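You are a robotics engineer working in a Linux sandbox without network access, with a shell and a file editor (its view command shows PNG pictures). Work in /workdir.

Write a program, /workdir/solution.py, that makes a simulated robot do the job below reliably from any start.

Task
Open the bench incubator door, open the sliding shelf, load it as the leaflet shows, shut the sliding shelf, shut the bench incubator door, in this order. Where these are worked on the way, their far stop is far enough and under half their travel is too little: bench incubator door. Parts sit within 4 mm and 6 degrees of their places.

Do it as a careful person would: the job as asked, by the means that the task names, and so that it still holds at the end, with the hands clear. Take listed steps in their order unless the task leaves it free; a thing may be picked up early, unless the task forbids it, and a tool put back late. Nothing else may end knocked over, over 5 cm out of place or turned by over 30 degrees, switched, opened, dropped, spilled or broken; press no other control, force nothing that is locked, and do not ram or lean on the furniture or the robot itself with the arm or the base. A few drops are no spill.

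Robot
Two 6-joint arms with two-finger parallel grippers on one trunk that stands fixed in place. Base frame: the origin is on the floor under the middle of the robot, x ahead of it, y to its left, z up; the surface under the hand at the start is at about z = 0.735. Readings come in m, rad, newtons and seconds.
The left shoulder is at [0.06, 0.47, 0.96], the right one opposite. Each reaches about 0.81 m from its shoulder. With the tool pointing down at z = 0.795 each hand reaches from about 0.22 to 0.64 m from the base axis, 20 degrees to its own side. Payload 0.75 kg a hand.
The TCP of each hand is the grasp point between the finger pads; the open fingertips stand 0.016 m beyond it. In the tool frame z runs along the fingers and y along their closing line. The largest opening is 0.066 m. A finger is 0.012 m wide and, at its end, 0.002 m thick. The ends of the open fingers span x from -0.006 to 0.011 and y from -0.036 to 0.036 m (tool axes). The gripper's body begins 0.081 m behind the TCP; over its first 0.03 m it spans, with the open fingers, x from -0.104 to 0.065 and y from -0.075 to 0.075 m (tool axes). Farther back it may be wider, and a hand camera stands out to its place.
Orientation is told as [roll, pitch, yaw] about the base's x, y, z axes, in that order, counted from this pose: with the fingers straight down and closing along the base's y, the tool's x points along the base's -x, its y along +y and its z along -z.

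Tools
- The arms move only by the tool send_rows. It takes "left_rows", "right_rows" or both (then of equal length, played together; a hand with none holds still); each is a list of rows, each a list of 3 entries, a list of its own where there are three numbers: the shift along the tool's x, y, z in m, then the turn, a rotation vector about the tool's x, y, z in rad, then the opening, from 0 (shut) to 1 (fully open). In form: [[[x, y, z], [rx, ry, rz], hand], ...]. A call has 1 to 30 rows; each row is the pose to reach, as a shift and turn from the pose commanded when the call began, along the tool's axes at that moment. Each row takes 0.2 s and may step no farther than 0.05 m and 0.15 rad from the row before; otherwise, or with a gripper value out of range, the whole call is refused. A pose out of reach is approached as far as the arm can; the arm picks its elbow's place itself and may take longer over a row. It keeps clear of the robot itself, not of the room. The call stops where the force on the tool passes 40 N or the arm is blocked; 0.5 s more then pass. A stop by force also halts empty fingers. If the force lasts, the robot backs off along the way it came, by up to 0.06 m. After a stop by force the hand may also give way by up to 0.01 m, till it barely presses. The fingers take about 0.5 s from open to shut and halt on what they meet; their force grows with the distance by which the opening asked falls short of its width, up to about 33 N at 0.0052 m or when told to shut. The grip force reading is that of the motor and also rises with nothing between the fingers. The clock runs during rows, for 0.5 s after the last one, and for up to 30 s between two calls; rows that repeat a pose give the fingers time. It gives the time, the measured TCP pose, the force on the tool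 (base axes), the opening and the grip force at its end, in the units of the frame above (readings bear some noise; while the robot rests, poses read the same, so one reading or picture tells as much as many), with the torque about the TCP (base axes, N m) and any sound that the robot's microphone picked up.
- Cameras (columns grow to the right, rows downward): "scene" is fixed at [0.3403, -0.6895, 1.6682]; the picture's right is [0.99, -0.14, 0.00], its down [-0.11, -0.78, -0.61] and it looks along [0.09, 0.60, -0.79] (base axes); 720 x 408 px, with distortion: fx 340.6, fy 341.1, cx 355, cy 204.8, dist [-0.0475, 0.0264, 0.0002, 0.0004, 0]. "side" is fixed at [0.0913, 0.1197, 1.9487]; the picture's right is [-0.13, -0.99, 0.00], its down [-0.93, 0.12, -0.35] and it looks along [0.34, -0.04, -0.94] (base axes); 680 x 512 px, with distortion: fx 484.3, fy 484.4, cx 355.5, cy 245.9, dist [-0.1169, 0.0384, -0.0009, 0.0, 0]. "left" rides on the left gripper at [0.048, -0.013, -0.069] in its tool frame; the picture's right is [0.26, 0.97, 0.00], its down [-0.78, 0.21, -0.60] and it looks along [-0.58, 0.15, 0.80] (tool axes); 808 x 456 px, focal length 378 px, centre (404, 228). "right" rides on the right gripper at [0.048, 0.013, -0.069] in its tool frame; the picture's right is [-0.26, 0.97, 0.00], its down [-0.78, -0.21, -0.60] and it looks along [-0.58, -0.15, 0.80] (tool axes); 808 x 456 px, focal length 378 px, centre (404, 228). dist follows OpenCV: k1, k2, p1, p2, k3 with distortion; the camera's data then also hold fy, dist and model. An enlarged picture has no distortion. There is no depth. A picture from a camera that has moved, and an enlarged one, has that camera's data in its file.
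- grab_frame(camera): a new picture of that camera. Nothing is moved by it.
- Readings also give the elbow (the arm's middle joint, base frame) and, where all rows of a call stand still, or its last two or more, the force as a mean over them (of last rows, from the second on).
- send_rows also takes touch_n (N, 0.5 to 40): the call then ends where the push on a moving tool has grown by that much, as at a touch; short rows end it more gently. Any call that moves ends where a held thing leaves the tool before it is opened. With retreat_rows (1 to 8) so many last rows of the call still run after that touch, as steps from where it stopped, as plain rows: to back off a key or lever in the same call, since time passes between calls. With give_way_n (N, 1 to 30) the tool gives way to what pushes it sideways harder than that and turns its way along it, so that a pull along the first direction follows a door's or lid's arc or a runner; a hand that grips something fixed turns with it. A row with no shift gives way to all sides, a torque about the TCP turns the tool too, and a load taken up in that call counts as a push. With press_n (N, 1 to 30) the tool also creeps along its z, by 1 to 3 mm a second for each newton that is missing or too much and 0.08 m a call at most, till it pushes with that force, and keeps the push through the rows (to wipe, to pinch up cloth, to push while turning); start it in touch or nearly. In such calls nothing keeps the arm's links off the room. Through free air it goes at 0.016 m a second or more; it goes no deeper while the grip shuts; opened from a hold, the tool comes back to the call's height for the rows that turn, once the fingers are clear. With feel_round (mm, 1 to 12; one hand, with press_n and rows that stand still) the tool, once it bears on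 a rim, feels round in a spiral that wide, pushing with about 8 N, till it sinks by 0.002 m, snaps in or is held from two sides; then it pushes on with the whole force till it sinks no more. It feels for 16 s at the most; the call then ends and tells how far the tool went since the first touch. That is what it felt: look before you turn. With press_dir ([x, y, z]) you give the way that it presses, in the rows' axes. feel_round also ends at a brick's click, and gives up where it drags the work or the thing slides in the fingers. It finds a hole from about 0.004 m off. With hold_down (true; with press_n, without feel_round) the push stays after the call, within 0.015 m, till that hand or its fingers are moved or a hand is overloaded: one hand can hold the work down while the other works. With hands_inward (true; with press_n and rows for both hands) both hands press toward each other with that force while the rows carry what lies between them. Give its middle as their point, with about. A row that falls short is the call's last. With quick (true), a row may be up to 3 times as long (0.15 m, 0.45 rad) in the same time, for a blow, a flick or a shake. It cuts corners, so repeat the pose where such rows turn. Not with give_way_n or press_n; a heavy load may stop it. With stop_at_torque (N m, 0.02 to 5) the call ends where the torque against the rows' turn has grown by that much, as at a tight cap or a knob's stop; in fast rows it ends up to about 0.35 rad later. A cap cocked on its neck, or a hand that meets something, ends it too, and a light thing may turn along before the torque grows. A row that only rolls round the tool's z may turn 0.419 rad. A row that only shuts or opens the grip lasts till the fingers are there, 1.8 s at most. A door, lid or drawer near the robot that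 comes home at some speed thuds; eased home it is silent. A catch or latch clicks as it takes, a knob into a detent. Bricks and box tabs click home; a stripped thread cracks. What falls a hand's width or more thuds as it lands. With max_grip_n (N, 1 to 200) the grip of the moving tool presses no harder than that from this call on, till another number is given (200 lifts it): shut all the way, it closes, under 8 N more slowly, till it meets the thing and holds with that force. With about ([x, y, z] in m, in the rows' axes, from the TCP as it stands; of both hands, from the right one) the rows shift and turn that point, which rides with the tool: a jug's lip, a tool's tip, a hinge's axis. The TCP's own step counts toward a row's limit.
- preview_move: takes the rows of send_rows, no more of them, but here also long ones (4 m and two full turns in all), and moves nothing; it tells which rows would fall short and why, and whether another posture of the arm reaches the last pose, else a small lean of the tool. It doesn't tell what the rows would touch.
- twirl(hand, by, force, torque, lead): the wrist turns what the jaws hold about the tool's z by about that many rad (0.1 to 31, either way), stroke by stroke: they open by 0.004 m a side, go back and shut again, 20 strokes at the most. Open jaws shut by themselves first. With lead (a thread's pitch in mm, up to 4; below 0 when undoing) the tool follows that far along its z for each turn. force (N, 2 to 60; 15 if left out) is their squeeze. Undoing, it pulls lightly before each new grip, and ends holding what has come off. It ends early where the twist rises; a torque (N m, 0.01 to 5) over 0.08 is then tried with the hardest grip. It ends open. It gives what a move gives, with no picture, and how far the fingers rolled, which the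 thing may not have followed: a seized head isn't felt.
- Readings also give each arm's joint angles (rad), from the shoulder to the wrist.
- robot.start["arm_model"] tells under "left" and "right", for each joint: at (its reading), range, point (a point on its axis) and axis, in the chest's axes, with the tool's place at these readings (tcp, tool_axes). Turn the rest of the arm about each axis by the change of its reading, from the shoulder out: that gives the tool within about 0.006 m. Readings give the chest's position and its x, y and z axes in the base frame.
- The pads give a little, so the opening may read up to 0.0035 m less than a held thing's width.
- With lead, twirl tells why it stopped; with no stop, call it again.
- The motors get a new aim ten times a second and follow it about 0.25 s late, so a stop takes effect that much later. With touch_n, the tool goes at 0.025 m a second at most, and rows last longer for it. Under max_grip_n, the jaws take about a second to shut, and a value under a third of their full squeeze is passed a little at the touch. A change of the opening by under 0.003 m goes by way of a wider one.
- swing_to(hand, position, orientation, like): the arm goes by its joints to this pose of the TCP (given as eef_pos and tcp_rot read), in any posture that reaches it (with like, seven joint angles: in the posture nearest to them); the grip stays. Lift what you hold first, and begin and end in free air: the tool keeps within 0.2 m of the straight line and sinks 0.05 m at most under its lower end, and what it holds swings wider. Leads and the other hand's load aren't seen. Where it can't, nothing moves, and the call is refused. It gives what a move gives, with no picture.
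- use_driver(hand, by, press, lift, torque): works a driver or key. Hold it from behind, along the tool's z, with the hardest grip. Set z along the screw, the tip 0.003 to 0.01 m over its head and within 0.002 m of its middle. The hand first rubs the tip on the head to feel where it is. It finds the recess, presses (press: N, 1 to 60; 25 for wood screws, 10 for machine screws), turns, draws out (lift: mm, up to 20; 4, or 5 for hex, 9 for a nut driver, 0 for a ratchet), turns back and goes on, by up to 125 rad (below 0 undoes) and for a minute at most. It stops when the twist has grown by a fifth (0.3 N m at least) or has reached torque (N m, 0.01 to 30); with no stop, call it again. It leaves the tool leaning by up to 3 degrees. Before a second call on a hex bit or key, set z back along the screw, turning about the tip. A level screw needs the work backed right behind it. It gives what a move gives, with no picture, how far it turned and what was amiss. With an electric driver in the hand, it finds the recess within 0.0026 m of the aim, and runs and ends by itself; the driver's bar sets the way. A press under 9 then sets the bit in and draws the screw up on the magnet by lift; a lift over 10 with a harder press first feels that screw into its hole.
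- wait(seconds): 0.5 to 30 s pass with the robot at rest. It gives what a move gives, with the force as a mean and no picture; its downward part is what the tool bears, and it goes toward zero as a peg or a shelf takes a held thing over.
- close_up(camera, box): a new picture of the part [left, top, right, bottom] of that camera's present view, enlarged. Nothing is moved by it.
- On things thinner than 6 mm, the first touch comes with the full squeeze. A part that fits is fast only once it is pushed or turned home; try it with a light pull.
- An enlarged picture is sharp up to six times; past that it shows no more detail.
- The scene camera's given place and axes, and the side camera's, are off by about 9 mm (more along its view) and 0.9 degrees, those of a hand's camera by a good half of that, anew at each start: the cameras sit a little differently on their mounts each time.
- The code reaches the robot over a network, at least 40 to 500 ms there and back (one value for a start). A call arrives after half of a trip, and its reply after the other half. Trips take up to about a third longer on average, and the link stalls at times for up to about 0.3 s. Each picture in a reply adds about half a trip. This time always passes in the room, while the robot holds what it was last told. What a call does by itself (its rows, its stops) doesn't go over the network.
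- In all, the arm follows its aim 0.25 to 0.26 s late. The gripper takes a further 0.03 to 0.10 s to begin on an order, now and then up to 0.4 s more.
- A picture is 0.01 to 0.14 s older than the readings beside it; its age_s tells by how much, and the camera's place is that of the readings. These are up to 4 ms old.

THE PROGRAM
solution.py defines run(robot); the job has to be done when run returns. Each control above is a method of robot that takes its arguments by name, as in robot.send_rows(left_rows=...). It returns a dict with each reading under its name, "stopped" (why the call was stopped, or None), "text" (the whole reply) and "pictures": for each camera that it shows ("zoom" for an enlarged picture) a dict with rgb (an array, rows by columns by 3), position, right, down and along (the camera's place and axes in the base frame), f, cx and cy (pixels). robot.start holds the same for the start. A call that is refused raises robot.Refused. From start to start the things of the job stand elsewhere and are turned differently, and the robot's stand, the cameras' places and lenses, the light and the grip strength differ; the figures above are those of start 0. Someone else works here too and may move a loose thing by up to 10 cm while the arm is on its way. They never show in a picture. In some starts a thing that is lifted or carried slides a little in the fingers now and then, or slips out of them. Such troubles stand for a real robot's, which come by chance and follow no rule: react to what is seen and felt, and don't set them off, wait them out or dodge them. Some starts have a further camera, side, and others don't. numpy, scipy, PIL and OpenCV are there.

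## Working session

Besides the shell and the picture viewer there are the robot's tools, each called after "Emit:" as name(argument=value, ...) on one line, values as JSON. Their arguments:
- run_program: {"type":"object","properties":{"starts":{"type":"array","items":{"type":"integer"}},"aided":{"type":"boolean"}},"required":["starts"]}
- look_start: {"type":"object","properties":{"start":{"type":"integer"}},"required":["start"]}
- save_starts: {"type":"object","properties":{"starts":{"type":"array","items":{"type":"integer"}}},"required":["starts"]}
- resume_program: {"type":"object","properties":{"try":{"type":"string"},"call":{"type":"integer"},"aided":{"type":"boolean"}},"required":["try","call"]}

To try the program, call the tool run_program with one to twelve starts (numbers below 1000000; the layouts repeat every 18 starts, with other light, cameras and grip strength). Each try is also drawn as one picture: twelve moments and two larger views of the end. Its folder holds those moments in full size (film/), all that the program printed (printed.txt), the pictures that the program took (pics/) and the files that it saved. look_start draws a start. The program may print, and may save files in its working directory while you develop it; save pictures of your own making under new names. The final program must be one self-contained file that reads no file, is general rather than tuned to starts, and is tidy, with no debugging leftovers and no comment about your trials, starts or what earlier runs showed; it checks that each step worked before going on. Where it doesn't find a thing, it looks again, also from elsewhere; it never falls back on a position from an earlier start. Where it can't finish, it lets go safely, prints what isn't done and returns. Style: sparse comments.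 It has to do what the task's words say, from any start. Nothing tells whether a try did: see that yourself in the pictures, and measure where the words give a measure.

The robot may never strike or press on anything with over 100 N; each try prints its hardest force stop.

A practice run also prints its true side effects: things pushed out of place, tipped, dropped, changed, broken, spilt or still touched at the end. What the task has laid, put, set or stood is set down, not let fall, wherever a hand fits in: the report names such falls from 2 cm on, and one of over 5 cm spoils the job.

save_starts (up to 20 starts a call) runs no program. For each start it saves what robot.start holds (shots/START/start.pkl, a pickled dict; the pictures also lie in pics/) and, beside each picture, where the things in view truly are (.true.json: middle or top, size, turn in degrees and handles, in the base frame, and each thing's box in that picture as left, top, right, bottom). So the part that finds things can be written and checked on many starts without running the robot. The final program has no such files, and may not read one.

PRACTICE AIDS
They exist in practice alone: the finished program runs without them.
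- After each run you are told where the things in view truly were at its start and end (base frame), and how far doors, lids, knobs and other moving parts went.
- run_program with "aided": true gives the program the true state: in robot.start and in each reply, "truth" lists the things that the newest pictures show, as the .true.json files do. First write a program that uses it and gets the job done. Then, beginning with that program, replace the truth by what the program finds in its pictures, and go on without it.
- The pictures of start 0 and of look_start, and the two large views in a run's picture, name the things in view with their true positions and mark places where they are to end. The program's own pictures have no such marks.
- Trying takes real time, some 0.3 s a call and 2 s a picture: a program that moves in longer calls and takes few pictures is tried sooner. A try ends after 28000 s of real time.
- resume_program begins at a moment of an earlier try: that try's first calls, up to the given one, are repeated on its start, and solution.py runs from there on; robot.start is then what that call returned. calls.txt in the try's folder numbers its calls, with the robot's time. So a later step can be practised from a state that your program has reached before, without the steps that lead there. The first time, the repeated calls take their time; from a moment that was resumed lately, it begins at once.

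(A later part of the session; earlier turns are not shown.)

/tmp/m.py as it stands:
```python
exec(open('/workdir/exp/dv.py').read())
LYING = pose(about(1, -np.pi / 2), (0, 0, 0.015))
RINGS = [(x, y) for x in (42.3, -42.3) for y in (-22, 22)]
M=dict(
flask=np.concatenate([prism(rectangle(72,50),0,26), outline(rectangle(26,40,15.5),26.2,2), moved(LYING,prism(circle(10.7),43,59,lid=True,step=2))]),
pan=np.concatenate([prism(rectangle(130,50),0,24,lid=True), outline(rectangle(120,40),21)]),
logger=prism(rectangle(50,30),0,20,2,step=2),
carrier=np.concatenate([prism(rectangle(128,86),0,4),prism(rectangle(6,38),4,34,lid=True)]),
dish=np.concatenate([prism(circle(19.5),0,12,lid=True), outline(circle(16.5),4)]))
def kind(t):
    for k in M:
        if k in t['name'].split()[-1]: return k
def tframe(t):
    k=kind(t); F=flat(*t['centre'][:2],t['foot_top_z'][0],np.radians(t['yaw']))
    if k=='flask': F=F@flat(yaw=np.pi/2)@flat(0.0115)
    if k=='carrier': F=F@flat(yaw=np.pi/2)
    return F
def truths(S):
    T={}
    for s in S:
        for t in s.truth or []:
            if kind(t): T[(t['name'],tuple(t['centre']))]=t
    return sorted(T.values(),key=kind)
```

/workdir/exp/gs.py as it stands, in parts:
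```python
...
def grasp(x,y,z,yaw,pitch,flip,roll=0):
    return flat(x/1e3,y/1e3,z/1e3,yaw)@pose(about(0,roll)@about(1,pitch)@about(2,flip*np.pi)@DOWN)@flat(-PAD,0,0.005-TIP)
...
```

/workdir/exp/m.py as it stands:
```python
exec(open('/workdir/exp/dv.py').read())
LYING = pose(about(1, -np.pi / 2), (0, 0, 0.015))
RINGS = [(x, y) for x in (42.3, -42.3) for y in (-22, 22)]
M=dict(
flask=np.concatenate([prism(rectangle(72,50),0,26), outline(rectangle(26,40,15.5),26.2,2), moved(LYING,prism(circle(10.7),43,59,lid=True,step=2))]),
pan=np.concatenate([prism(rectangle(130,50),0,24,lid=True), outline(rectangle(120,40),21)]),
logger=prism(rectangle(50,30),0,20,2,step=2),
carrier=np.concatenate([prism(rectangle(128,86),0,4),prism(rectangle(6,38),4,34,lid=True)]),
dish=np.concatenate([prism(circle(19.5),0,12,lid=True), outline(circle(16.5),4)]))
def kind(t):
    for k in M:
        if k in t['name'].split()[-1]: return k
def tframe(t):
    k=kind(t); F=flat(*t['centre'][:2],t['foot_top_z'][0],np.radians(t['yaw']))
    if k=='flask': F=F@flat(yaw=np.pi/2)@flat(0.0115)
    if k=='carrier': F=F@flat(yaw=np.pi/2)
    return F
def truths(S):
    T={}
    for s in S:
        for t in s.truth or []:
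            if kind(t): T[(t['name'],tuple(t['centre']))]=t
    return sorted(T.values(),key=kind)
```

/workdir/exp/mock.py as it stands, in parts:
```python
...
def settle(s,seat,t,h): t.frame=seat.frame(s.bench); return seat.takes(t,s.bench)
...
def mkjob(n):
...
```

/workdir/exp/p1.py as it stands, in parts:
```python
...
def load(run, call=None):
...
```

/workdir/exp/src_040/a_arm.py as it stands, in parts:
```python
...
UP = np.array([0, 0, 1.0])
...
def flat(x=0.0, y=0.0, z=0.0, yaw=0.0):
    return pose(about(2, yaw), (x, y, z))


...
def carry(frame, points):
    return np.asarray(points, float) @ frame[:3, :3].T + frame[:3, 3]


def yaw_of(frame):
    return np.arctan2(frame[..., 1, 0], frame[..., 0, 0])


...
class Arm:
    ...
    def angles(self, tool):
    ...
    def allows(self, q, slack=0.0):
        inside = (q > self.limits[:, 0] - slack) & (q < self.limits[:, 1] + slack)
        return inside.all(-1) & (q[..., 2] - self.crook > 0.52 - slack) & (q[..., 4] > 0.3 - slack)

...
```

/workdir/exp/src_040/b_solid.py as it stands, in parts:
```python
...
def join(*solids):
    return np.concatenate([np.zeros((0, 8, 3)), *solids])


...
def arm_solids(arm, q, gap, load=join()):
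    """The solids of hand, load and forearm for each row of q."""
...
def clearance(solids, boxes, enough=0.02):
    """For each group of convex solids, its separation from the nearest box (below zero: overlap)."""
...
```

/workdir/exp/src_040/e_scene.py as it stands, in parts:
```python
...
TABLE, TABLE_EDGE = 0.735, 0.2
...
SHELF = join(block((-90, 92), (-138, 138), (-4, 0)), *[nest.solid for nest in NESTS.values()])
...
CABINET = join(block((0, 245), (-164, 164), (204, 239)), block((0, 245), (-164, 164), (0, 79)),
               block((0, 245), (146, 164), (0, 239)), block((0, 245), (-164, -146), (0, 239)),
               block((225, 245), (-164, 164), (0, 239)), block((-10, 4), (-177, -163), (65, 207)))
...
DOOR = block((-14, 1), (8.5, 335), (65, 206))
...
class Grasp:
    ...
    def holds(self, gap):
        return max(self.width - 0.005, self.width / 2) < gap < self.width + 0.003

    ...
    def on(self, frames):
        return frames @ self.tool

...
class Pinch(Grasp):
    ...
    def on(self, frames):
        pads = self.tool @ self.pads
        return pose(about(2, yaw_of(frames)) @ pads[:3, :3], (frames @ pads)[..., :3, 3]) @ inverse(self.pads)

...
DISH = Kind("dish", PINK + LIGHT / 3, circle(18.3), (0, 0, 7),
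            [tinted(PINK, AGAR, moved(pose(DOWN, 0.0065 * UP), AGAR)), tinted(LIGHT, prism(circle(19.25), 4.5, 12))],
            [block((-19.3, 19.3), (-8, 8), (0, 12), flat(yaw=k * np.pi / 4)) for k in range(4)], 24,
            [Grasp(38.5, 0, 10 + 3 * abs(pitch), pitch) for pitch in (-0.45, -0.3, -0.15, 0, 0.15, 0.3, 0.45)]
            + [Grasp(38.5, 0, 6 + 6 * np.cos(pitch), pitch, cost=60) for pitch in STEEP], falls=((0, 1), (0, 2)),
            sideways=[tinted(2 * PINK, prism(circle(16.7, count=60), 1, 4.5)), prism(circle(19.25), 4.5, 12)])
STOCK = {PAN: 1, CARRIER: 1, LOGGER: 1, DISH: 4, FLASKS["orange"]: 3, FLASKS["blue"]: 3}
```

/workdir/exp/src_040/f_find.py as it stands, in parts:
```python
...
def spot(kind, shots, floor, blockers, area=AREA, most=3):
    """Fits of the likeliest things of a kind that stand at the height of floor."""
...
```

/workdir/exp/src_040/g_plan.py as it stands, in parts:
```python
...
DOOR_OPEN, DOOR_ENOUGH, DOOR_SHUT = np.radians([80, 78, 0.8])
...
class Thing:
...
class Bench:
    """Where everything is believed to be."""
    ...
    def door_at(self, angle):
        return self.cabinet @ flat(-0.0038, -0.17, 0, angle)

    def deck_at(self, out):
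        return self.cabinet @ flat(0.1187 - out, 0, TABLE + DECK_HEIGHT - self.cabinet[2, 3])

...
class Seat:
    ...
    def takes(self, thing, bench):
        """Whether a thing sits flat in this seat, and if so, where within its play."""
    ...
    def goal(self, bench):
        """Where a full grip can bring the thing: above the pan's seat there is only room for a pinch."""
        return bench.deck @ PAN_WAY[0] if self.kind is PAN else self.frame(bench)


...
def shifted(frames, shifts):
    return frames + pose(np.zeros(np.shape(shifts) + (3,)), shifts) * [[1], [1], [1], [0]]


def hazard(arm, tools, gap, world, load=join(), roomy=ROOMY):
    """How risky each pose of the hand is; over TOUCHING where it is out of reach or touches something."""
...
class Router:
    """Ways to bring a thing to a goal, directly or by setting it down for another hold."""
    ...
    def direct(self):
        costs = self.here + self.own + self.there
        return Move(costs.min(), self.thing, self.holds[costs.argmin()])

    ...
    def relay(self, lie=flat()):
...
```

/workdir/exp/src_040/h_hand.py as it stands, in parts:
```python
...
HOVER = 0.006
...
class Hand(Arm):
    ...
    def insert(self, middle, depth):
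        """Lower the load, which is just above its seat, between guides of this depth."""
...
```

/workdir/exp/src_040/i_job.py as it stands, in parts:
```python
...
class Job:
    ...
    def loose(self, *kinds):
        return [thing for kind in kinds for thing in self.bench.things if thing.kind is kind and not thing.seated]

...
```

```bash
cd /workdir; cat > exp/q2.py <<'EOF'
exec(open('/workdir/exp/mock.py').read().split("if __name__")[0])
np.set_printoptions(precision=2,suppress=True,linewidth=200)
PARTS=['f1a','f1b','f2a','f2b','rail','motor','d405','cam','w1','w2','fo1','fo2']
def rooms(h,q,gap,b):
    sol=arm_solids(h,q[None],gap)[0]
    groups={'cab':carry(b.cabinet,CABINET),'shelf':carry(b.deck,SHELF),'door':carry(b.door_at(b.angle),DOOR),'things':join(*[t.solid for t in b.things if t.seated])}
    out=[]
    for g,w in groups.items():
        c=clearance(sol[:,None],w,0.02)*1e3
        out+=[f'{g}-{p}:{x:.1f}' for p,x in zip(PARTS,c) if x<9]
    return ' '.join(out)
for out in (0.196,0.191,0.188,0.186):
    J=mkjob(2); b=J.bench; b.angle=DOOR_OPEN; b.deck=b.deck_at(out)
    D=J.loose(DISH)
    for d,p in zip(D[1:],((.434,-.428),(.456,-.346),(.402,-.231))): d.frame=flat(*p,TABLE)
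    for s in J.seats[:4]: settle(J,s,J.loose(s.kind)[0],None)
    s=J.seats[4]; print('out',out,b.cabinet[1,3])
    for t in J.loose(DISH):
        R=Router(J.hands,t,s.goal(b),b,b); m=R.direct(); r=R.relay()
        print('  direct',m.cost,m.arm.name,m.grasp.args,' relay',r.cost,r.arm.name,r.grasp.args,r.spot[:2,3])
    for i in np.argsort(R.there+R.own)[:9]:
        a,g=R.holds[i]
        if R.there[i]>999: continue
        F=s.goal(b)@DISH.turns; c=hazard(a,g.on(F),g.ajar,R.later); T=g.on(F[c.argmin()])
        print('  ',a.name,g.args[3],round(R.there[i]+R.own[i]),(c<500).sum())
        for lift in (0,0.009,0.02):
            q=a.angles(shifted(T,lift*UP)); print('       ',lift,a.allows(q),a.allows(q,.06),q,rooms(a,q,g.ajar,b))
EOF
python3 exp/q2.py
```

```text
out 0.196 0.0
  direct 174.67658878288782 right (38.5, 0, 10, -0.79, 0, 0.0, 0.0)  relay 91.47413231744214 right (38.5, 0, 10, 0.0, 0, 0.0, 0.0) [ 0.23 -0.02]
  direct 174.67658878288836 right (38.5, 0, 10, -0.79, 0, 0.0, 0.0)  relay 90.87678418546662 right (38.5, 0, 10, 0.0, 0, 0.0, 0.0) [ 0.23 -0.02]
  direct 174.67658878288887 right (38.5, 0, 10, -0.79, 0, 0.0, 0.0)  relay 85.66549565031494 right (38.5, 0, 11, -0.45, 0, 0.0, 0.0) [ 0.3  -0.02]
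   left -0.45 40 1
        0 True True [-0.8   0.58  1.5   0.01  0.61 -0.01] cab-d405:6.3 things-f1a:1.5 things-f2a:3.4
        0.009 True True [-0.8   0.57  1.49  0.01  0.63 -0.01] things-f1a:7.7
        0.02 True True [-0.8   0.55  1.48  0.01  0.66 -0.01] 
   left 0.3 74 1
        0 True True [-0.91  0.92  0.84  0.3   1.43  1.4 ] shelf-f1a:0.9 things-f1a:6.6 things-f2a:1.5
        0.009 True True [-0.91  0.91  0.82  0.3   1.45  1.41] cab-rail:8.5 shelf-f1a:6.0 things-f2a:6.0
        0.02 True True [-0.91  0.9   0.8   0.3   1.48  1.41] cab-rail:8.0
   right -0.79 160 1
        0 True True [ 0.83  0.83  1.18  0.73  0.51 -1.01] cab-rail:1.6 shelf-f1b:8.9 shelf-f2a:3.0 shelf-f2b:8.5 shelf-rail:5.4 things-f1a:5.0 things-f2a:5.0
        0.009 True True [ 0.83  0.82  1.18  0.7   0.53 -0.98] cab-rail:-5.3 shelf-f1b:8.9 shelf-f2a:8.5 shelf-f2b:8.5 things-f1a:8.6
        0.02 True True [ 0.83  0.8   1.17  0.68  0.54 -0.95] cab-rail:-6.8 shelf-f2a:8.5 shelf-f2b:8.5
out 0.191 0.0
  direct 173.12870179802752 right (38.5, 0, 10, -0.79, 0, 0.0, 0.0)  relay 97.33427123558022 right (38.5, 0, 10, -0.15, 0, 0.0, 0.0) [0.29 0.03]
  direct 173.12870179802803 right (38.5, 0, 10, -0.79, 0, 0.0, 0.0)  relay 96.65063811547803 right (38.5, 0, 10, -0.15, 0, 0.0, 0.0) [0.29 0.03]
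  direct 173.12870179802857 right (38.5, 0, 10, -0.79, 0, 0.0, 0.0)  relay 93.24160331732148 right (38.5, 0, 11, -0.45, 0, 0.0, 0.0) [ 0.32 -0.02]
   left -0.45 49 1
        0 True True [-0.79  0.59  1.48  0.    0.62 -0.  ] cab-rail:8.4 cab-d405:3.5 things-f1a:1.5 things-f2a:3.4
        0.009 True True [-0.79  0.58  1.47  0.    0.64 -0.  ] cab-rail:7.4 things-f1a:7.7
        0.02 True True [-0.79  0.56  1.46  0.    0.67 -0.  ] cab-rail:7.3
   left 0.3 85 1
        0 True True [-0.9   0.93  0.8   0.3   1.45  1.41] cab-rail:5.5 shelf-f1a:0.9 things-f1a:6.6 things-f2a:1.5
        0.009 True True [-0.9   0.93  0.79  0.3   1.47  1.42] cab-rail:3.6 shelf-f1a:6.0 things-f2a:6.0
        0.02 True True [-0.9   0.92  0.77  0.3   1.5   1.43] cab-rail:3.0
   right -0.79 159 1
        0 True True [ 0.83  0.84  1.16  0.72  0.52 -1.  ] cab-rail:1.6 shelf-f1b:8.9 shelf-f2a:3.0 shelf-f2b:8.5 shelf-rail:5.4 things-f1a:5.0 things-f2a:5.0
        0.009 True True [ 0.83  0.83  1.15  0.7   0.54 -0.98] cab-rail:-7.4 shelf-f1b:8.9 shelf-f2a:8.5 shelf-f2b:8.5 things-f1a:8.6
        0.02 True True [ 0.83  0.81  1.15  0.67  0.56 -0.95] cab-rail:-11.8 shelf-f2a:8.5 shelf-f2b:8.5
out 0.188 0.0
  direct 172.18416908822803 right (38.5, 0, 10, -0.79, 0, 0.0, 0.0)  relay 110.34148766436755 right (38.5, 0, 10, 0.0, 0, 0.0, 0.0) [0.29 0.03]
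  direct 172.18416908822854 right (38.5, 0, 10, -0.79, 0, 0.0, 0.0)  relay 109.65785454426471 right (38.5, 0, 10, 0.0, 0, 0.0, 0.0) [0.29 0.03]
  direct 172.18416908822908 right (38.5, 0, 10, -0.79, 0, 0.0, 0.0)  relay 106.34281356661623 right (38.5, 0, 11, -0.45, 0, 0.0, 0.0) [ 0.32 -0.02]
   left -0.45 62 1
        0 True True [-0.78  0.6   1.47 -0.    0.63  0.  ] cab-rail:5.4 cab-d405:1.8 things-f1a:1.5 things-f2a:3.4
        0.009 True True [-0.78  0.58  1.46 -0.    0.65  0.  ] cab-rail:4.5 things-f1a:7.7
        0.02 True True [-0.78  0.57  1.45 -0.    0.68  0.  ] cab-rail:4.3
   left 0.3 100 1
        0 True True [-0.9   0.95  0.78  0.3   1.45  1.42] cab-rail:2.6 shelf-f1a:0.9 things-f1a:6.6 things-f2a:1.5
        0.009 True True [-0.9   0.94  0.77  0.3   1.48  1.42] cab-rail:0.6 shelf-f1a:6.0 things-f2a:6.0
        0.02 True True [-0.9   0.93  0.74  0.3   1.5   1.43] cab-rail:0.0
   right -0.79 158 1
        0 True True [ 0.82  0.85  1.14  0.71  0.53 -1.  ] cab-rail:1.6 shelf-f1b:8.9 shelf-f2a:3.0 shelf-f2b:8.5 shelf-rail:5.4 things-f1a:5.0 things-f2a:5.0
        0.009 True True [ 0.82  0.84  1.14  0.69  0.55 -0.97] cab-rail:-7.4 shelf-f1b:8.9 shelf-f2a:8.5 shelf-f2b:8.5 things-f1a:8.6
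        0.02 True True [ 0.82  0.82  1.13  0.67  0.57 -0.94] cab-rail:-14.7 shelf-f2a:8.5 shelf-f2b:8.5
out 0.186 0.0
  direct 171.54751362625314 right (38.5, 0, 10, -0.79, 0, 0.0, 0.0)  relay 124.26473646608815 right (38.5, 0, 10, 0.0, 0, 0.0, 0.0) [ 0.3  -0.02]
  direct 171.54751362625365 right (38.5, 0, 10, -0.79, 0, 0.0, 0.0)  relay 123.59288424436153 right (38.5, 0, 10, 0.0, 0, 0.0, 0.0) [ 0.3  -0.02]
  direct 171.5475136262542 right (38.5, 0, 10, -0.79, 0, 0.0, 0.0)  relay 120.86790497252393 right (38.5, 0, 11, -0.45, 0, 0.0, 0.0) [ 0.32 -0.02]
   left -0.45 77 1
        0 True True [-0.78  0.6   1.46 -0.    0.63  0.01] cab-rail:3.4 cab-d405:0.7 things-f1a:1.5 things-f2a:3.4
        0.009 True True [-0.78  0.59  1.45 -0.    0.65  0.01] cab-rail:2.5 cab-d405:8.1 things-f1a:7.7
        0.02 True True [-0.78  0.57  1.44 -0.    0.68  0.01] cab-rail:2.3
   left 0.3 115 1
        0 True True [-0.9   0.95  0.77  0.3   1.46  1.42] cab-rail:0.6 shelf-f1a:0.9 things-f1a:6.6 things-f2a:1.5
        0.009 True True [-0.9   0.95  0.75  0.3   1.48  1.43] cab-rail:-1.3 shelf-f1a:6.0 things-f2a:6.0
        0.02 True True [-0.9   0.94  0.73  0.3   1.51  1.44] cab-rail:-2.0
   right -0.79 157 1
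        0 True True [ 0.82  0.85  1.13  0.71  0.54 -0.99] cab-rail:1.6 shelf-f1b:8.9 shelf-f2a:3.0 shelf-f2b:8.5 shelf-rail:5.4 things-f1a:5.0 things-f2a:5.0
        0.009 True True [ 0.82  0.84  1.13  0.69  0.55 -0.97] cab-rail:-7.4 shelf-f1b:8.9 shelf-f2a:8.5 shelf-f2b:8.5 things-f1a:8.6
        0.02 True True [ 0.82  0.82  1.12  0.67  0.57 -0.94] cab-rail:-16.7 shelf-f2a:8.5 shelf-f2b:8.5
```

```bash
cd /workdir; cat > exp/q3.py <<'EOF'
import sys,pickle,glob; sys.path.insert(0,'/workdir')
exec(open('/workdir/exp/p1.py').read().split("if __name__")[0])
def load2(run,step):
    start,log=pickle.load(open(f'{run}/log.pkl','rb'))
    r=R(); r.start=start; r.Refused=Exception
    for f in sorted(glob.glob(f'{run}/state_*.pkl'),key=lambda f:int(f.split('_')[-2])):
        st=pickle.load(open(f,'rb'))
        if st['step'] not in step: continue
        job=Job(r)
        b=job.bench=job.left.bench=job.right.bench=Bench(st['bench']['cabinet']); vars(b).update(st['bench'])
        b.things=[Thing({k.name:k for k in STOCK}[n],f) for n,f in st['things']]
        for s,i in zip(job.seats,st['seats']):
            if i is not None: s.takes(b.things[i],b)
        for h,v in zip(job.hands,st['hands']): vars(h).update(v)
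        yield job,st
if __name__=='__main__':
  for run in sorted(glob.glob('/workdir/runs/041_*')):
    for J,st in load2(run,(9,)):
        b=J.bench; s=J.seats[4]; t=J.loose(DISH)[0]; Ro=Router(J.hands,t,s.goal(b),b,b)
        print(run[-3:],'out %.1f'%(b.out*1e3),[ (x.slack[:2,3]*1e3).round(1).tolist()+[round(float(np.degrees(yaw_of(x.slack))),1)] for x in J.seats[:4]])
        for i in np.argsort(Ro.there+Ro.own)[:3]:
            a,g=Ro.holds[i]
            if Ro.there[i]>999: continue
            F=s.goal(b)@DISH.turns; c=hazard(a,g.on(F),g.ajar,Ro.later); q=a.angles(g.on(F[c.argmin()])); sol=arm_solids(a,q[None],g.ajar)[0]
            print('     ',a.name,g.args[3],round(Ro.there[i]+Ro.own[i]),(c<500).sum(),rooms(a,q,g.ajar,b),[f"{t.kind.name}:{clearance(sol[None],t.solid,.02)[0]*1e3:.1f}" for t in b.things if t.seated])
EOF
python3 exp/q3.py; cat src/b_solid.py
```

```text
324 out 192.0 [[0.5, -1.3, 0.5], [0.5, 0.7, 0.2], [0.6, 0.0, -0.1], [-3.1, 0.4, -0.0]]
      left -0.45 35 1 cab-rail:8.7 cab-d405:4.6 ['pan:20.0', 'carrier:3.4', 'logger:12.6', 'dish:3.3']
      left 0.3 53 1 cab-rail:5.8 shelf-f1a:1.2 ['pan:20.0', 'carrier:1.5', 'logger:16.1', 'dish:3.1']
      right -0.79 193 1 cab-rail:0.6 shelf-f2a:3.0 shelf-f2b:9.0 shelf-rail:5.4 ['pan:7.6', 'carrier:5.0', 'logger:9.2', 'dish:13.9']
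325 out 191.8 [[0.5, 0.5, -0.2], [-0.8, 0.3, -0.6], [1.1, 0.4, -0.2], [-1.1, -0.5, 0.1]]
      left -0.45 40 1 cab-rail:8.2 cab-d405:5.6 ['pan:20.0', 'carrier:3.4', 'logger:12.5', 'dish:1.8']
      left 0.3 53 1 cab-rail:4.9 shelf-f1a:1.6 ['pan:20.0', 'carrier:1.5', 'logger:15.0', 'dish:4.0']
326 out 193.2 [[-0.8, -1.2, -0.1], [-0.2, -0.5, -0.6], [0.4, 1.1, 0.0], [0.3, 0.3, 0.2]]
      left -0.45 43 1 cab-d405:4.9 ['pan:20.0', 'carrier:3.4', 'logger:13.9', 'dish:1.5']
      left 0.3 70 1 cab-rail:7.2 shelf-f1a:1.9 ['pan:20.0', 'carrier:1.5', 'logger:15.6', 'dish:5.5']
      right -0.79 157 1 cab-rail:1.3 shelf-f2a:3.5 shelf-f2b:8.6 shelf-rail:5.4 ['pan:8.7', 'carrier:5.0', 'logger:10.3', 'dish:14.7']
327 out 199.7 [[0.1, -0.2, -0.6], [-0.6, 1.8, -0.2], [-0.4, -0.1, -0.2], [0.2, -0.8, 0.0]]
      left 0.15 25 1 cab-rail:4.3 shelf-f1a:5.0 ['pan:20.0', 'carrier:4.4', 'logger:14.7', 'dish:4.2']
      left -0.45 42 1  ['pan:20.0', 'carrier:3.4', 'logger:12.5', 'dish:1.0']
      right -0.79 185 1 cab-rail:1.2 shelf-f1b:8.2 shelf-f2a:3.0 shelf-f2b:7.8 shelf-rail:5.4 ['pan:7.6', 'carrier:5.0', 'logger:9.1', 'dish:13.6']
328 out 195.0 [[0.4, 0.5, 0.0], [-0.3, 0.5, 0.3], [0.0, -0.4, 0.1], [-0.8, -1.4, 0.1]]
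      left -0.45 42 1 cab-d405:6.3 ['pan:20.0', 'carrier:3.4', 'logger:13.4', 'dish:1.2']
      left 0.3 52 1 shelf-f1a:0.8 ['pan:20.0', 'carrier:1.5', 'logger:16.2', 'dish:3.5']
      right -0.79 188 1 cab-rail:1.0 shelf-f2a:3.0 shelf-f2b:8.7 shelf-rail:5.4 ['pan:7.5', 'carrier:5.0', 'logger:10.0', 'dish:12.7']
329 out 197.6 [[0.6, 1.2, -0.1], [-0.9, -0.8, 0.7], [-1.6, 0.1, -0.2], [-0.5, -1.3, -0.0]]
      left -0.45 39 1  ['pan:20.0', 'carrier:3.4', 'logger:16.4', 'dish:1.1']
      left 0.15 49 1 cab-rail:3.3 shelf-f1a:5.1 ['pan:20.0', 'carrier:4.4', 'logger:17.1', 'dish:3.5']
      right 0.65 176 1 cab-rail:1.3 shelf-f1a:4.6 shelf-f1b:6.7 shelf-f2b:8.4 shelf-d405:1.2 ['pan:14.3', 'carrier:5.8', 'logger:12.9', 'dish:12.9']
330 out 195.8 [[1.1, 1.2, -0.2], [-0.6, -0.1, 1.0], [-0.7, -0.7, 0.1], [-0.2, -1.0, -0.0]]
      left -0.45 41 1 cab-d405:8.1 ['pan:20.0', 'carrier:3.4', 'logger:14.9', 'dish:1.1']
331 out 195.4 [[0.3, -0.1, -0.1], [-0.4, 0.4, -0.0], [-0.8, 0.1, 0.1], [-0.1, -0.6, 0.2]]
      left -0.45 41 1 cab-d405:7.7 ['pan:20.0', 'carrier:3.4', 'logger:14.3', 'dish:1.2']
      left 0.3 53 1 shelf-f1a:0.6 ['pan:20.0', 'carrier:1.5', 'logger:16.4', 'dish:4.6']
332 out 194.9 [[1.2, 1.1, -0.2], [-1.7, -1.2, 0.0], [-0.1, -0.7, -0.1], [-0.0, -0.7, -0.1]]
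      left -0.45 41 1 cab-d405:6.8 ['pan:20.0', 'carrier:3.4', 'logger:15.2', 'dish:1.1']
333 out 194.2 [[-1.1, -0.8, 0.0], [-0.5, 0.7, 0.0], [-0.5, 0.4, -0.2], [-1.7, -0.8, -0.1]]
      left -0.45 40 1 cab-d405:6.0 ['pan:20.0', 'carrier:3.4', 'logger:13.7', 'dish:2.0']
      left 0.3 53 1 shelf-f1a:0.6 ['pan:20.0', 'carrier:1.5', 'logger:16.1', 'dish:3.3']
      right -0.79 185 1 cab-rail:1.3 shelf-f1b:8.0 shelf-f2a:3.0 shelf-f2b:7.6 shelf-rail:5.4 ['pan:8.4', 'carrier:5.0', 'logger:10.4', 'dish:13.2']
334 out 196.5 [[1.2, -0.4, 0.1], [0.1, -0.5, 0.0], [-0.8, 0.6, 0.1], [-0.0, -0.2, -0.1]]
      left 0.15 39 1 cab-rail:1.1 shelf-f1a:5.9 ['pan:20.0', 'carrier:4.4', 'logger:16.3', 'dish:4.5']
      left -0.45 40 1 cab-d405:7.5 ['pan:20.0', 'carrier:3.4', 'logger:15.3', 'dish:1.4']
      left 0.3 51 1 shelf-f1a:0.9 ['pan:20.0', 'carrier:1.5', 'logger:17.1', 'dish:4.9']
335 out 191.8 [[0.8, -0.8, -0.3], [-1.4, 1.0, -0.3], [0.3, 0.6, -0.3], [-0.2, -1.2, -0.2]]
      left -0.45 50 1 cab-rail:8.5 cab-d405:4.5 ['pan:20.0', 'carrier:3.4', 'logger:12.7', 'dish:1.0']
      left 0.3 53 1 cab-rail:6.3 shelf-f1a:1.1 ['pan:20.0', 'carrier:1.5', 'logger:14.7', 'dish:4.1']
      right -0.79 186 1 cab-rail:0.9 shelf-f1b:8.6 shelf-f2a:3.1 shelf-f2b:8.2 shelf-rail:5.4 ['pan:7.6', 'carrier:5.0', 'logger:9.3', 'dish:13.2']


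# ---------------------------------------------------------------- solids

CORNERS = np.array(list(itertools.product((-1, 1), repeat=3)), float)[:, ::-1]


def block(x, y, z, frame=np.eye(4)):
    """The eight corners of a box, from its limits in mm."""
    limits = np.array([x, y, z]) / 1000
    return carry(frame, limits.mean(1) + CORNERS * np.ptp(limits, axis=1) / 2)[None]


def loft(*sections):
    """Solids between rectangles (z, x from, x to, y from, y to) in mm."""
    rings = [[(x, y, z) for y in (y0, y1) for x in (x0, x1)] for z, x0, x1, y0, y1 in sections]
    return np.array([a + b for a, b in zip(rings, rings[1:])]) / 1000


def join(*solids):
    return np.concatenate([np.zeros((0, 8, 3)), *solids])


FINGER = loft((16.4, -1.7, 8.5, 0, 2), (-52, -23, 30, 0, 25), (-75, -17, 24, 0, 25))
PALM = join(loft((-75, -20, 19, -75, 75), (-97.5, -27, 19, -75, 75)),
            loft((-97, -38, 14, -15, 15), (-133, -42, 18, -18, 18)),
            loft((-92, -106, -80, -21, 21), (-137, -106, -30, -21, 21)),
            loft((-68, 44, 62, -25, -3), (-91, 19, 65, -26, 0)))
WRIST_LINK = join(block((-15, 14), (-27, 27), (-12, 62)), block((-36, 12), (-17, 17), (10, 67)))
FOREARM = loft((15, -18, 18, -24, 24), (-70, -22, 22, -27, 27), (-330, -40, 40, -40, 40))


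def fingers(gap):
    one = FINGER + [0, gap / 2, 0]
    return join(one, one * [1, -1, 1])


def arm_solids(arm, q, gap, load=join()):
    """The solids of hand, load and forearm for each row of q."""
    tool, points, axes = arm.frames(q)
    groups = [(tool, join(fingers(gap), PALM * [1, arm.side, 1], load))]
    for along, solid in ((axes[:, 5], WRIST_LINK), (axes[:, 3], FOREARM)):
        groups.append((pose(np.stack([np.cross(axes[:, 4], along), axes[:, 4], along], -1), points[:, 5]), solid))
    return np.concatenate([solids @ np.swapaxes(frames[:, None, :3, :3], -1, -2) + frames[:, None, None, :3, 3]
                           for frames, solids in groups], 1)


def box_axes(boxes):
    edges = boxes[:, [1, 2, 4]] - boxes[:, :1]
    return boxes.mean(1), unit(edges), norm(edges) / 2


def clearance(solids, boxes, enough=0.02):
    """For each group of convex solids, its separation from the nearest box (below zero: overlap)."""
    result = np.full(len(solids), enough)
    low, high = solids.min(2), solids.max(2)
    close = np.ones(solids.shape[:2] + (len(boxes),), bool)
    for axis in range(3):
        close &= low[..., axis, None] < boxes[..., axis].max(1) + enough
        close &= high[..., axis, None] > boxes[..., axis].min(1) - enough
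    middles, axes, halves = box_axes(boxes)
    pairs = np.argwhere(close)
    for first in range(0, len(pairs), 3000):
        group, part, box = pairs[first:first + 3000].T
        local = (solids[group, part] - middles[box, None]) @ np.swapaxes(axes[box], 1, 2)
        square = (np.maximum(local.min(1), -local.max(1)) - halves[box]).max(1)
        near = square < enough
        local, half = local[near], halves[box[near]]
        edges = local[:, [1, 2, 4, 5, 6, 7]] - local[:, [0, 0, 0, 1, 2, 3]]
        faces = np.cross(edges[:, [0, 0, 0, 1, 1]], edges[:, [1, 2, 5, 2, 5]])
        ways = unit(np.concatenate([faces, np.cross(edges[:, :, None], np.eye(3)).reshape(-1, 18, 3) + 1e-8], 1))
        spans = local @ np.swapaxes(ways, 1, 2)
        apart = np.maximum(spans.min(1), -spans.max(1)) - (np.abs(ways) @ half[:, :, None])[..., 0]
        np.minimum.at(result, group[near], np.maximum(square[near], apart.max(1, initial=-1)))
    return result


def hidden(eye, points, boxes):
    """Which points have a box between them and the eye."""
    middles, axes, halves = box_axes(boxes)
    start = np.einsum("bij,bj->bi", axes, eye - middles)[:, None]
    rays = (points - eye) @ np.swapaxes(axes, 1, 2) + 1e-12
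    reach = np.abs((halves[:, None] - 0.0003) / rays)
    enter, leave = (-start / rays - reach).max(2), (-start / rays + reach).min(2)
    return ((enter < leave) & (enter > 0) & (leave < 1)).any(0)
```

```bash
cd /workdir; cat > exp/q4.py <<'EOF'
import sys; exec(open('/workdir/exp/q3.py').read().split("if __name__=='__main__':\n  for")[0])
for run in sorted(glob.glob('/workdir/runs/'+sys.argv[1]+'_*')):
    line=[]
    for J,st in load2(run,(6,7,8,9,10,11,12,15,16)):
        b=J.bench; s=J.seats[st['step']-5]
        if not J.loose(s.kind): continue
        t=J.loose(s.kind)[0]; Ro=Router(J.hands,t,s.goal(b),b,b); res=[]
        for i in np.argsort(Ro.there+Ro.own):
            a,g=Ro.holds[i]
            if Ro.there[i]>999: continue
            F=s.goal(b)@s.kind.turns; c=hazard(a,g.on(F),g.ajar,Ro.later); T=g.on(F[c.argmin()])
            m=clearance(arm_solids(a,a.angles(T)[None],g.ajar),Ro.later)[0]*1e3
            q=a.angles(shifted(T,(s.depth+HOVER)*UP)); h=clearance(arm_solids(a,q[None],g.width),Ro.later)[0]*1e3 if a.allows(q,.06) else -99
            res.append((m,h,Ro.there[i]+Ro.own[i]))
        bad=[round(c) for m,h,c in res if h<0.5]
        line.append(f"{st['step']-4}:n{len(res)} c{res[0][2]:.0f} m{max(min(m,h) for m,h,c in res):.1f}"+(f" bad{bad[:2]}" if bad else ''))
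    print(run[-3:],' | '.join(line),flush=True)
EOF
python3 exp/q4.py 041
```

```text
324 2:n8 c27 m3.9 | 3:n15 c0 m15.0 | 4:n11 c6 m6.8 bad[37] | 5:n3 c35 m3.3 bad[193] | 6:n19 c5 m7.0 | 7:n16 c5 m7.0 | 8:n35 c19 m7.8 | 11:n17 c70 m1.8 | 12:n59 c32 m4.8 bad[133]
325 2:n6 c30 m3.9 | 3:n14 c0 m15.0 | 4:n11 c6 m6.8 bad[44] | 5:n2 c40 m1.8 | 6:n19 c5 m7.0 bad[139, 139] | 7:n16 c5 m7.0 | 8:n28 c22 m7.8 | 11:n8 c91 m1.7 | 12:n54 c32 m4.8 bad[134]
326 2:n7 c36 m3.9 bad[87] | 3:n16 c0 m15.0 | 4:n13 c6 m6.8 bad[43, 157] | 5:n3 c43 m1.5 bad[157] | 6:n23 c5 m7.0 bad[144, 145] | 7:n18 c5 m7.0 | 8:n26 c31 m5.1 bad[61, 78] | 11:n15 c65 m1.8 | 12:n66 c38 m4.8 bad[84]
327 2:n8 c26 m4.0 | 3:n14 c0 m15.0 | 4:n12 c6 m6.8 bad[32] | 5:n3 c25 m3.3 bad[185] | 6:n19 c5 m7.0 bad[141, 141] | 7:n16 c5 m7.0 | 8:n36 c9 m7.8 bad[99, 151] | 11:n13 c71 m1.8 | 12:n60 c32 m4.8 bad[137]
328 2:n8 c29 m3.9 | 3:n14 c0 m15.0 | 4:n11 c6 m6.8 bad[35] | 5:n3 c42 m1.2 bad[188] | 6:n19 c5 m7.0 | 7:n16 c5 m7.0 | 8:n34 c18 m7.8 | 11:n13 c74 m1.8 | 12:n57 c32 m4.8 bad[137]
329 2:n8 c27 m3.9 | 3:n17 c0 m15.0 | 4:n14 c6 m6.8 bad[33, 148] | 5:n3 c39 m2.3 bad[176] | 6:n23 c5 m7.0 bad[146, 146] | 7:n18 c5 m7.0 | 8:n27 c31 m5.1 bad[60, 72] | 11:n9 c77 m1.7 | 12:n54 c38 m4.8 bad[83]
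330 2:n8 c27 m3.9 | 3:n15 c0 m15.0 | 4:n12 c6 m6.8 bad[32] | 5:n1 c41 m1.1 | 6:n19 c5 m7.0 | 7:n16 c5 m7.0 | 8:n35 c13 m7.8 bad[167] | 11:n11 c74 m1.8 | 12:n60 c32 m4.8
331 2:n8 c28 m3.9 | 3:n15 c0 m15.0 | 4:n12 c6 m6.8 bad[32] | 5:n2 c41 m1.2 | 6:n19 c5 m7.0 bad[139, 140] | 7:n16 c5 m7.0 | 8:n35 c10 m7.8 bad[159] | 11:n13 c76 m1.8 | 12:n59 c32 m4.8 bad[136]
332 2:n8 c29 m3.9 | 3:n18 c0 m15.0 | 4:n13 c6 m6.8 bad[41, 148] | 5:n1 c41 m1.1 | 6:n23 c5 m7.0 | 7:n18 c5 m7.0 | 8:n28 c31 m5.1 bad[61, 74] | 11:n17 c63 m1.8 | 12:n60 c38 m4.8 bad[85]
333 2:n8 c32 m3.9 bad[63, 79] | 3:n14 c0 m15.0 | 4:n11 c6 m6.8 bad[34] | 5:n3 c40 m2.0 bad[185] | 6:n19 c5 m7.0 bad[144, 144] | 7:n16 c5 m7.0 | 8:n36 c8 m7.8 bad[98, 150] | 11:n17 c70 m1.8 | 12:n61 c32 m4.8 bad[138]
334 2:n8 c28 m3.9 | 3:n15 c0 m15.0 | 4:n12 c6 m6.8 bad[32] | 5:n4 c39 m1.4 bad[39, 181] | 6:n19 c5 m7.0 bad[143, 143] | 7:n16 c5 m7.0 | 8:n35 c12 m7.8 bad[157] | 11:n14 c71 m1.8 | 12:n57 c32 m4.8
335 2:n6 c36 m3.9 | 3:n15 c0 m15.0 | 4:n11 c6 m6.8 bad[39] | 5:n3 c50 m1.1 bad[186] | 6:n19 c5 m7.0 bad[143, 144] | 7:n16 c5 m7.0 | 8:n35 c13 m7.8 bad[157] | 11:n15 c71 m1.8 | 12:n58 c32 m4.8 bad[135]
```

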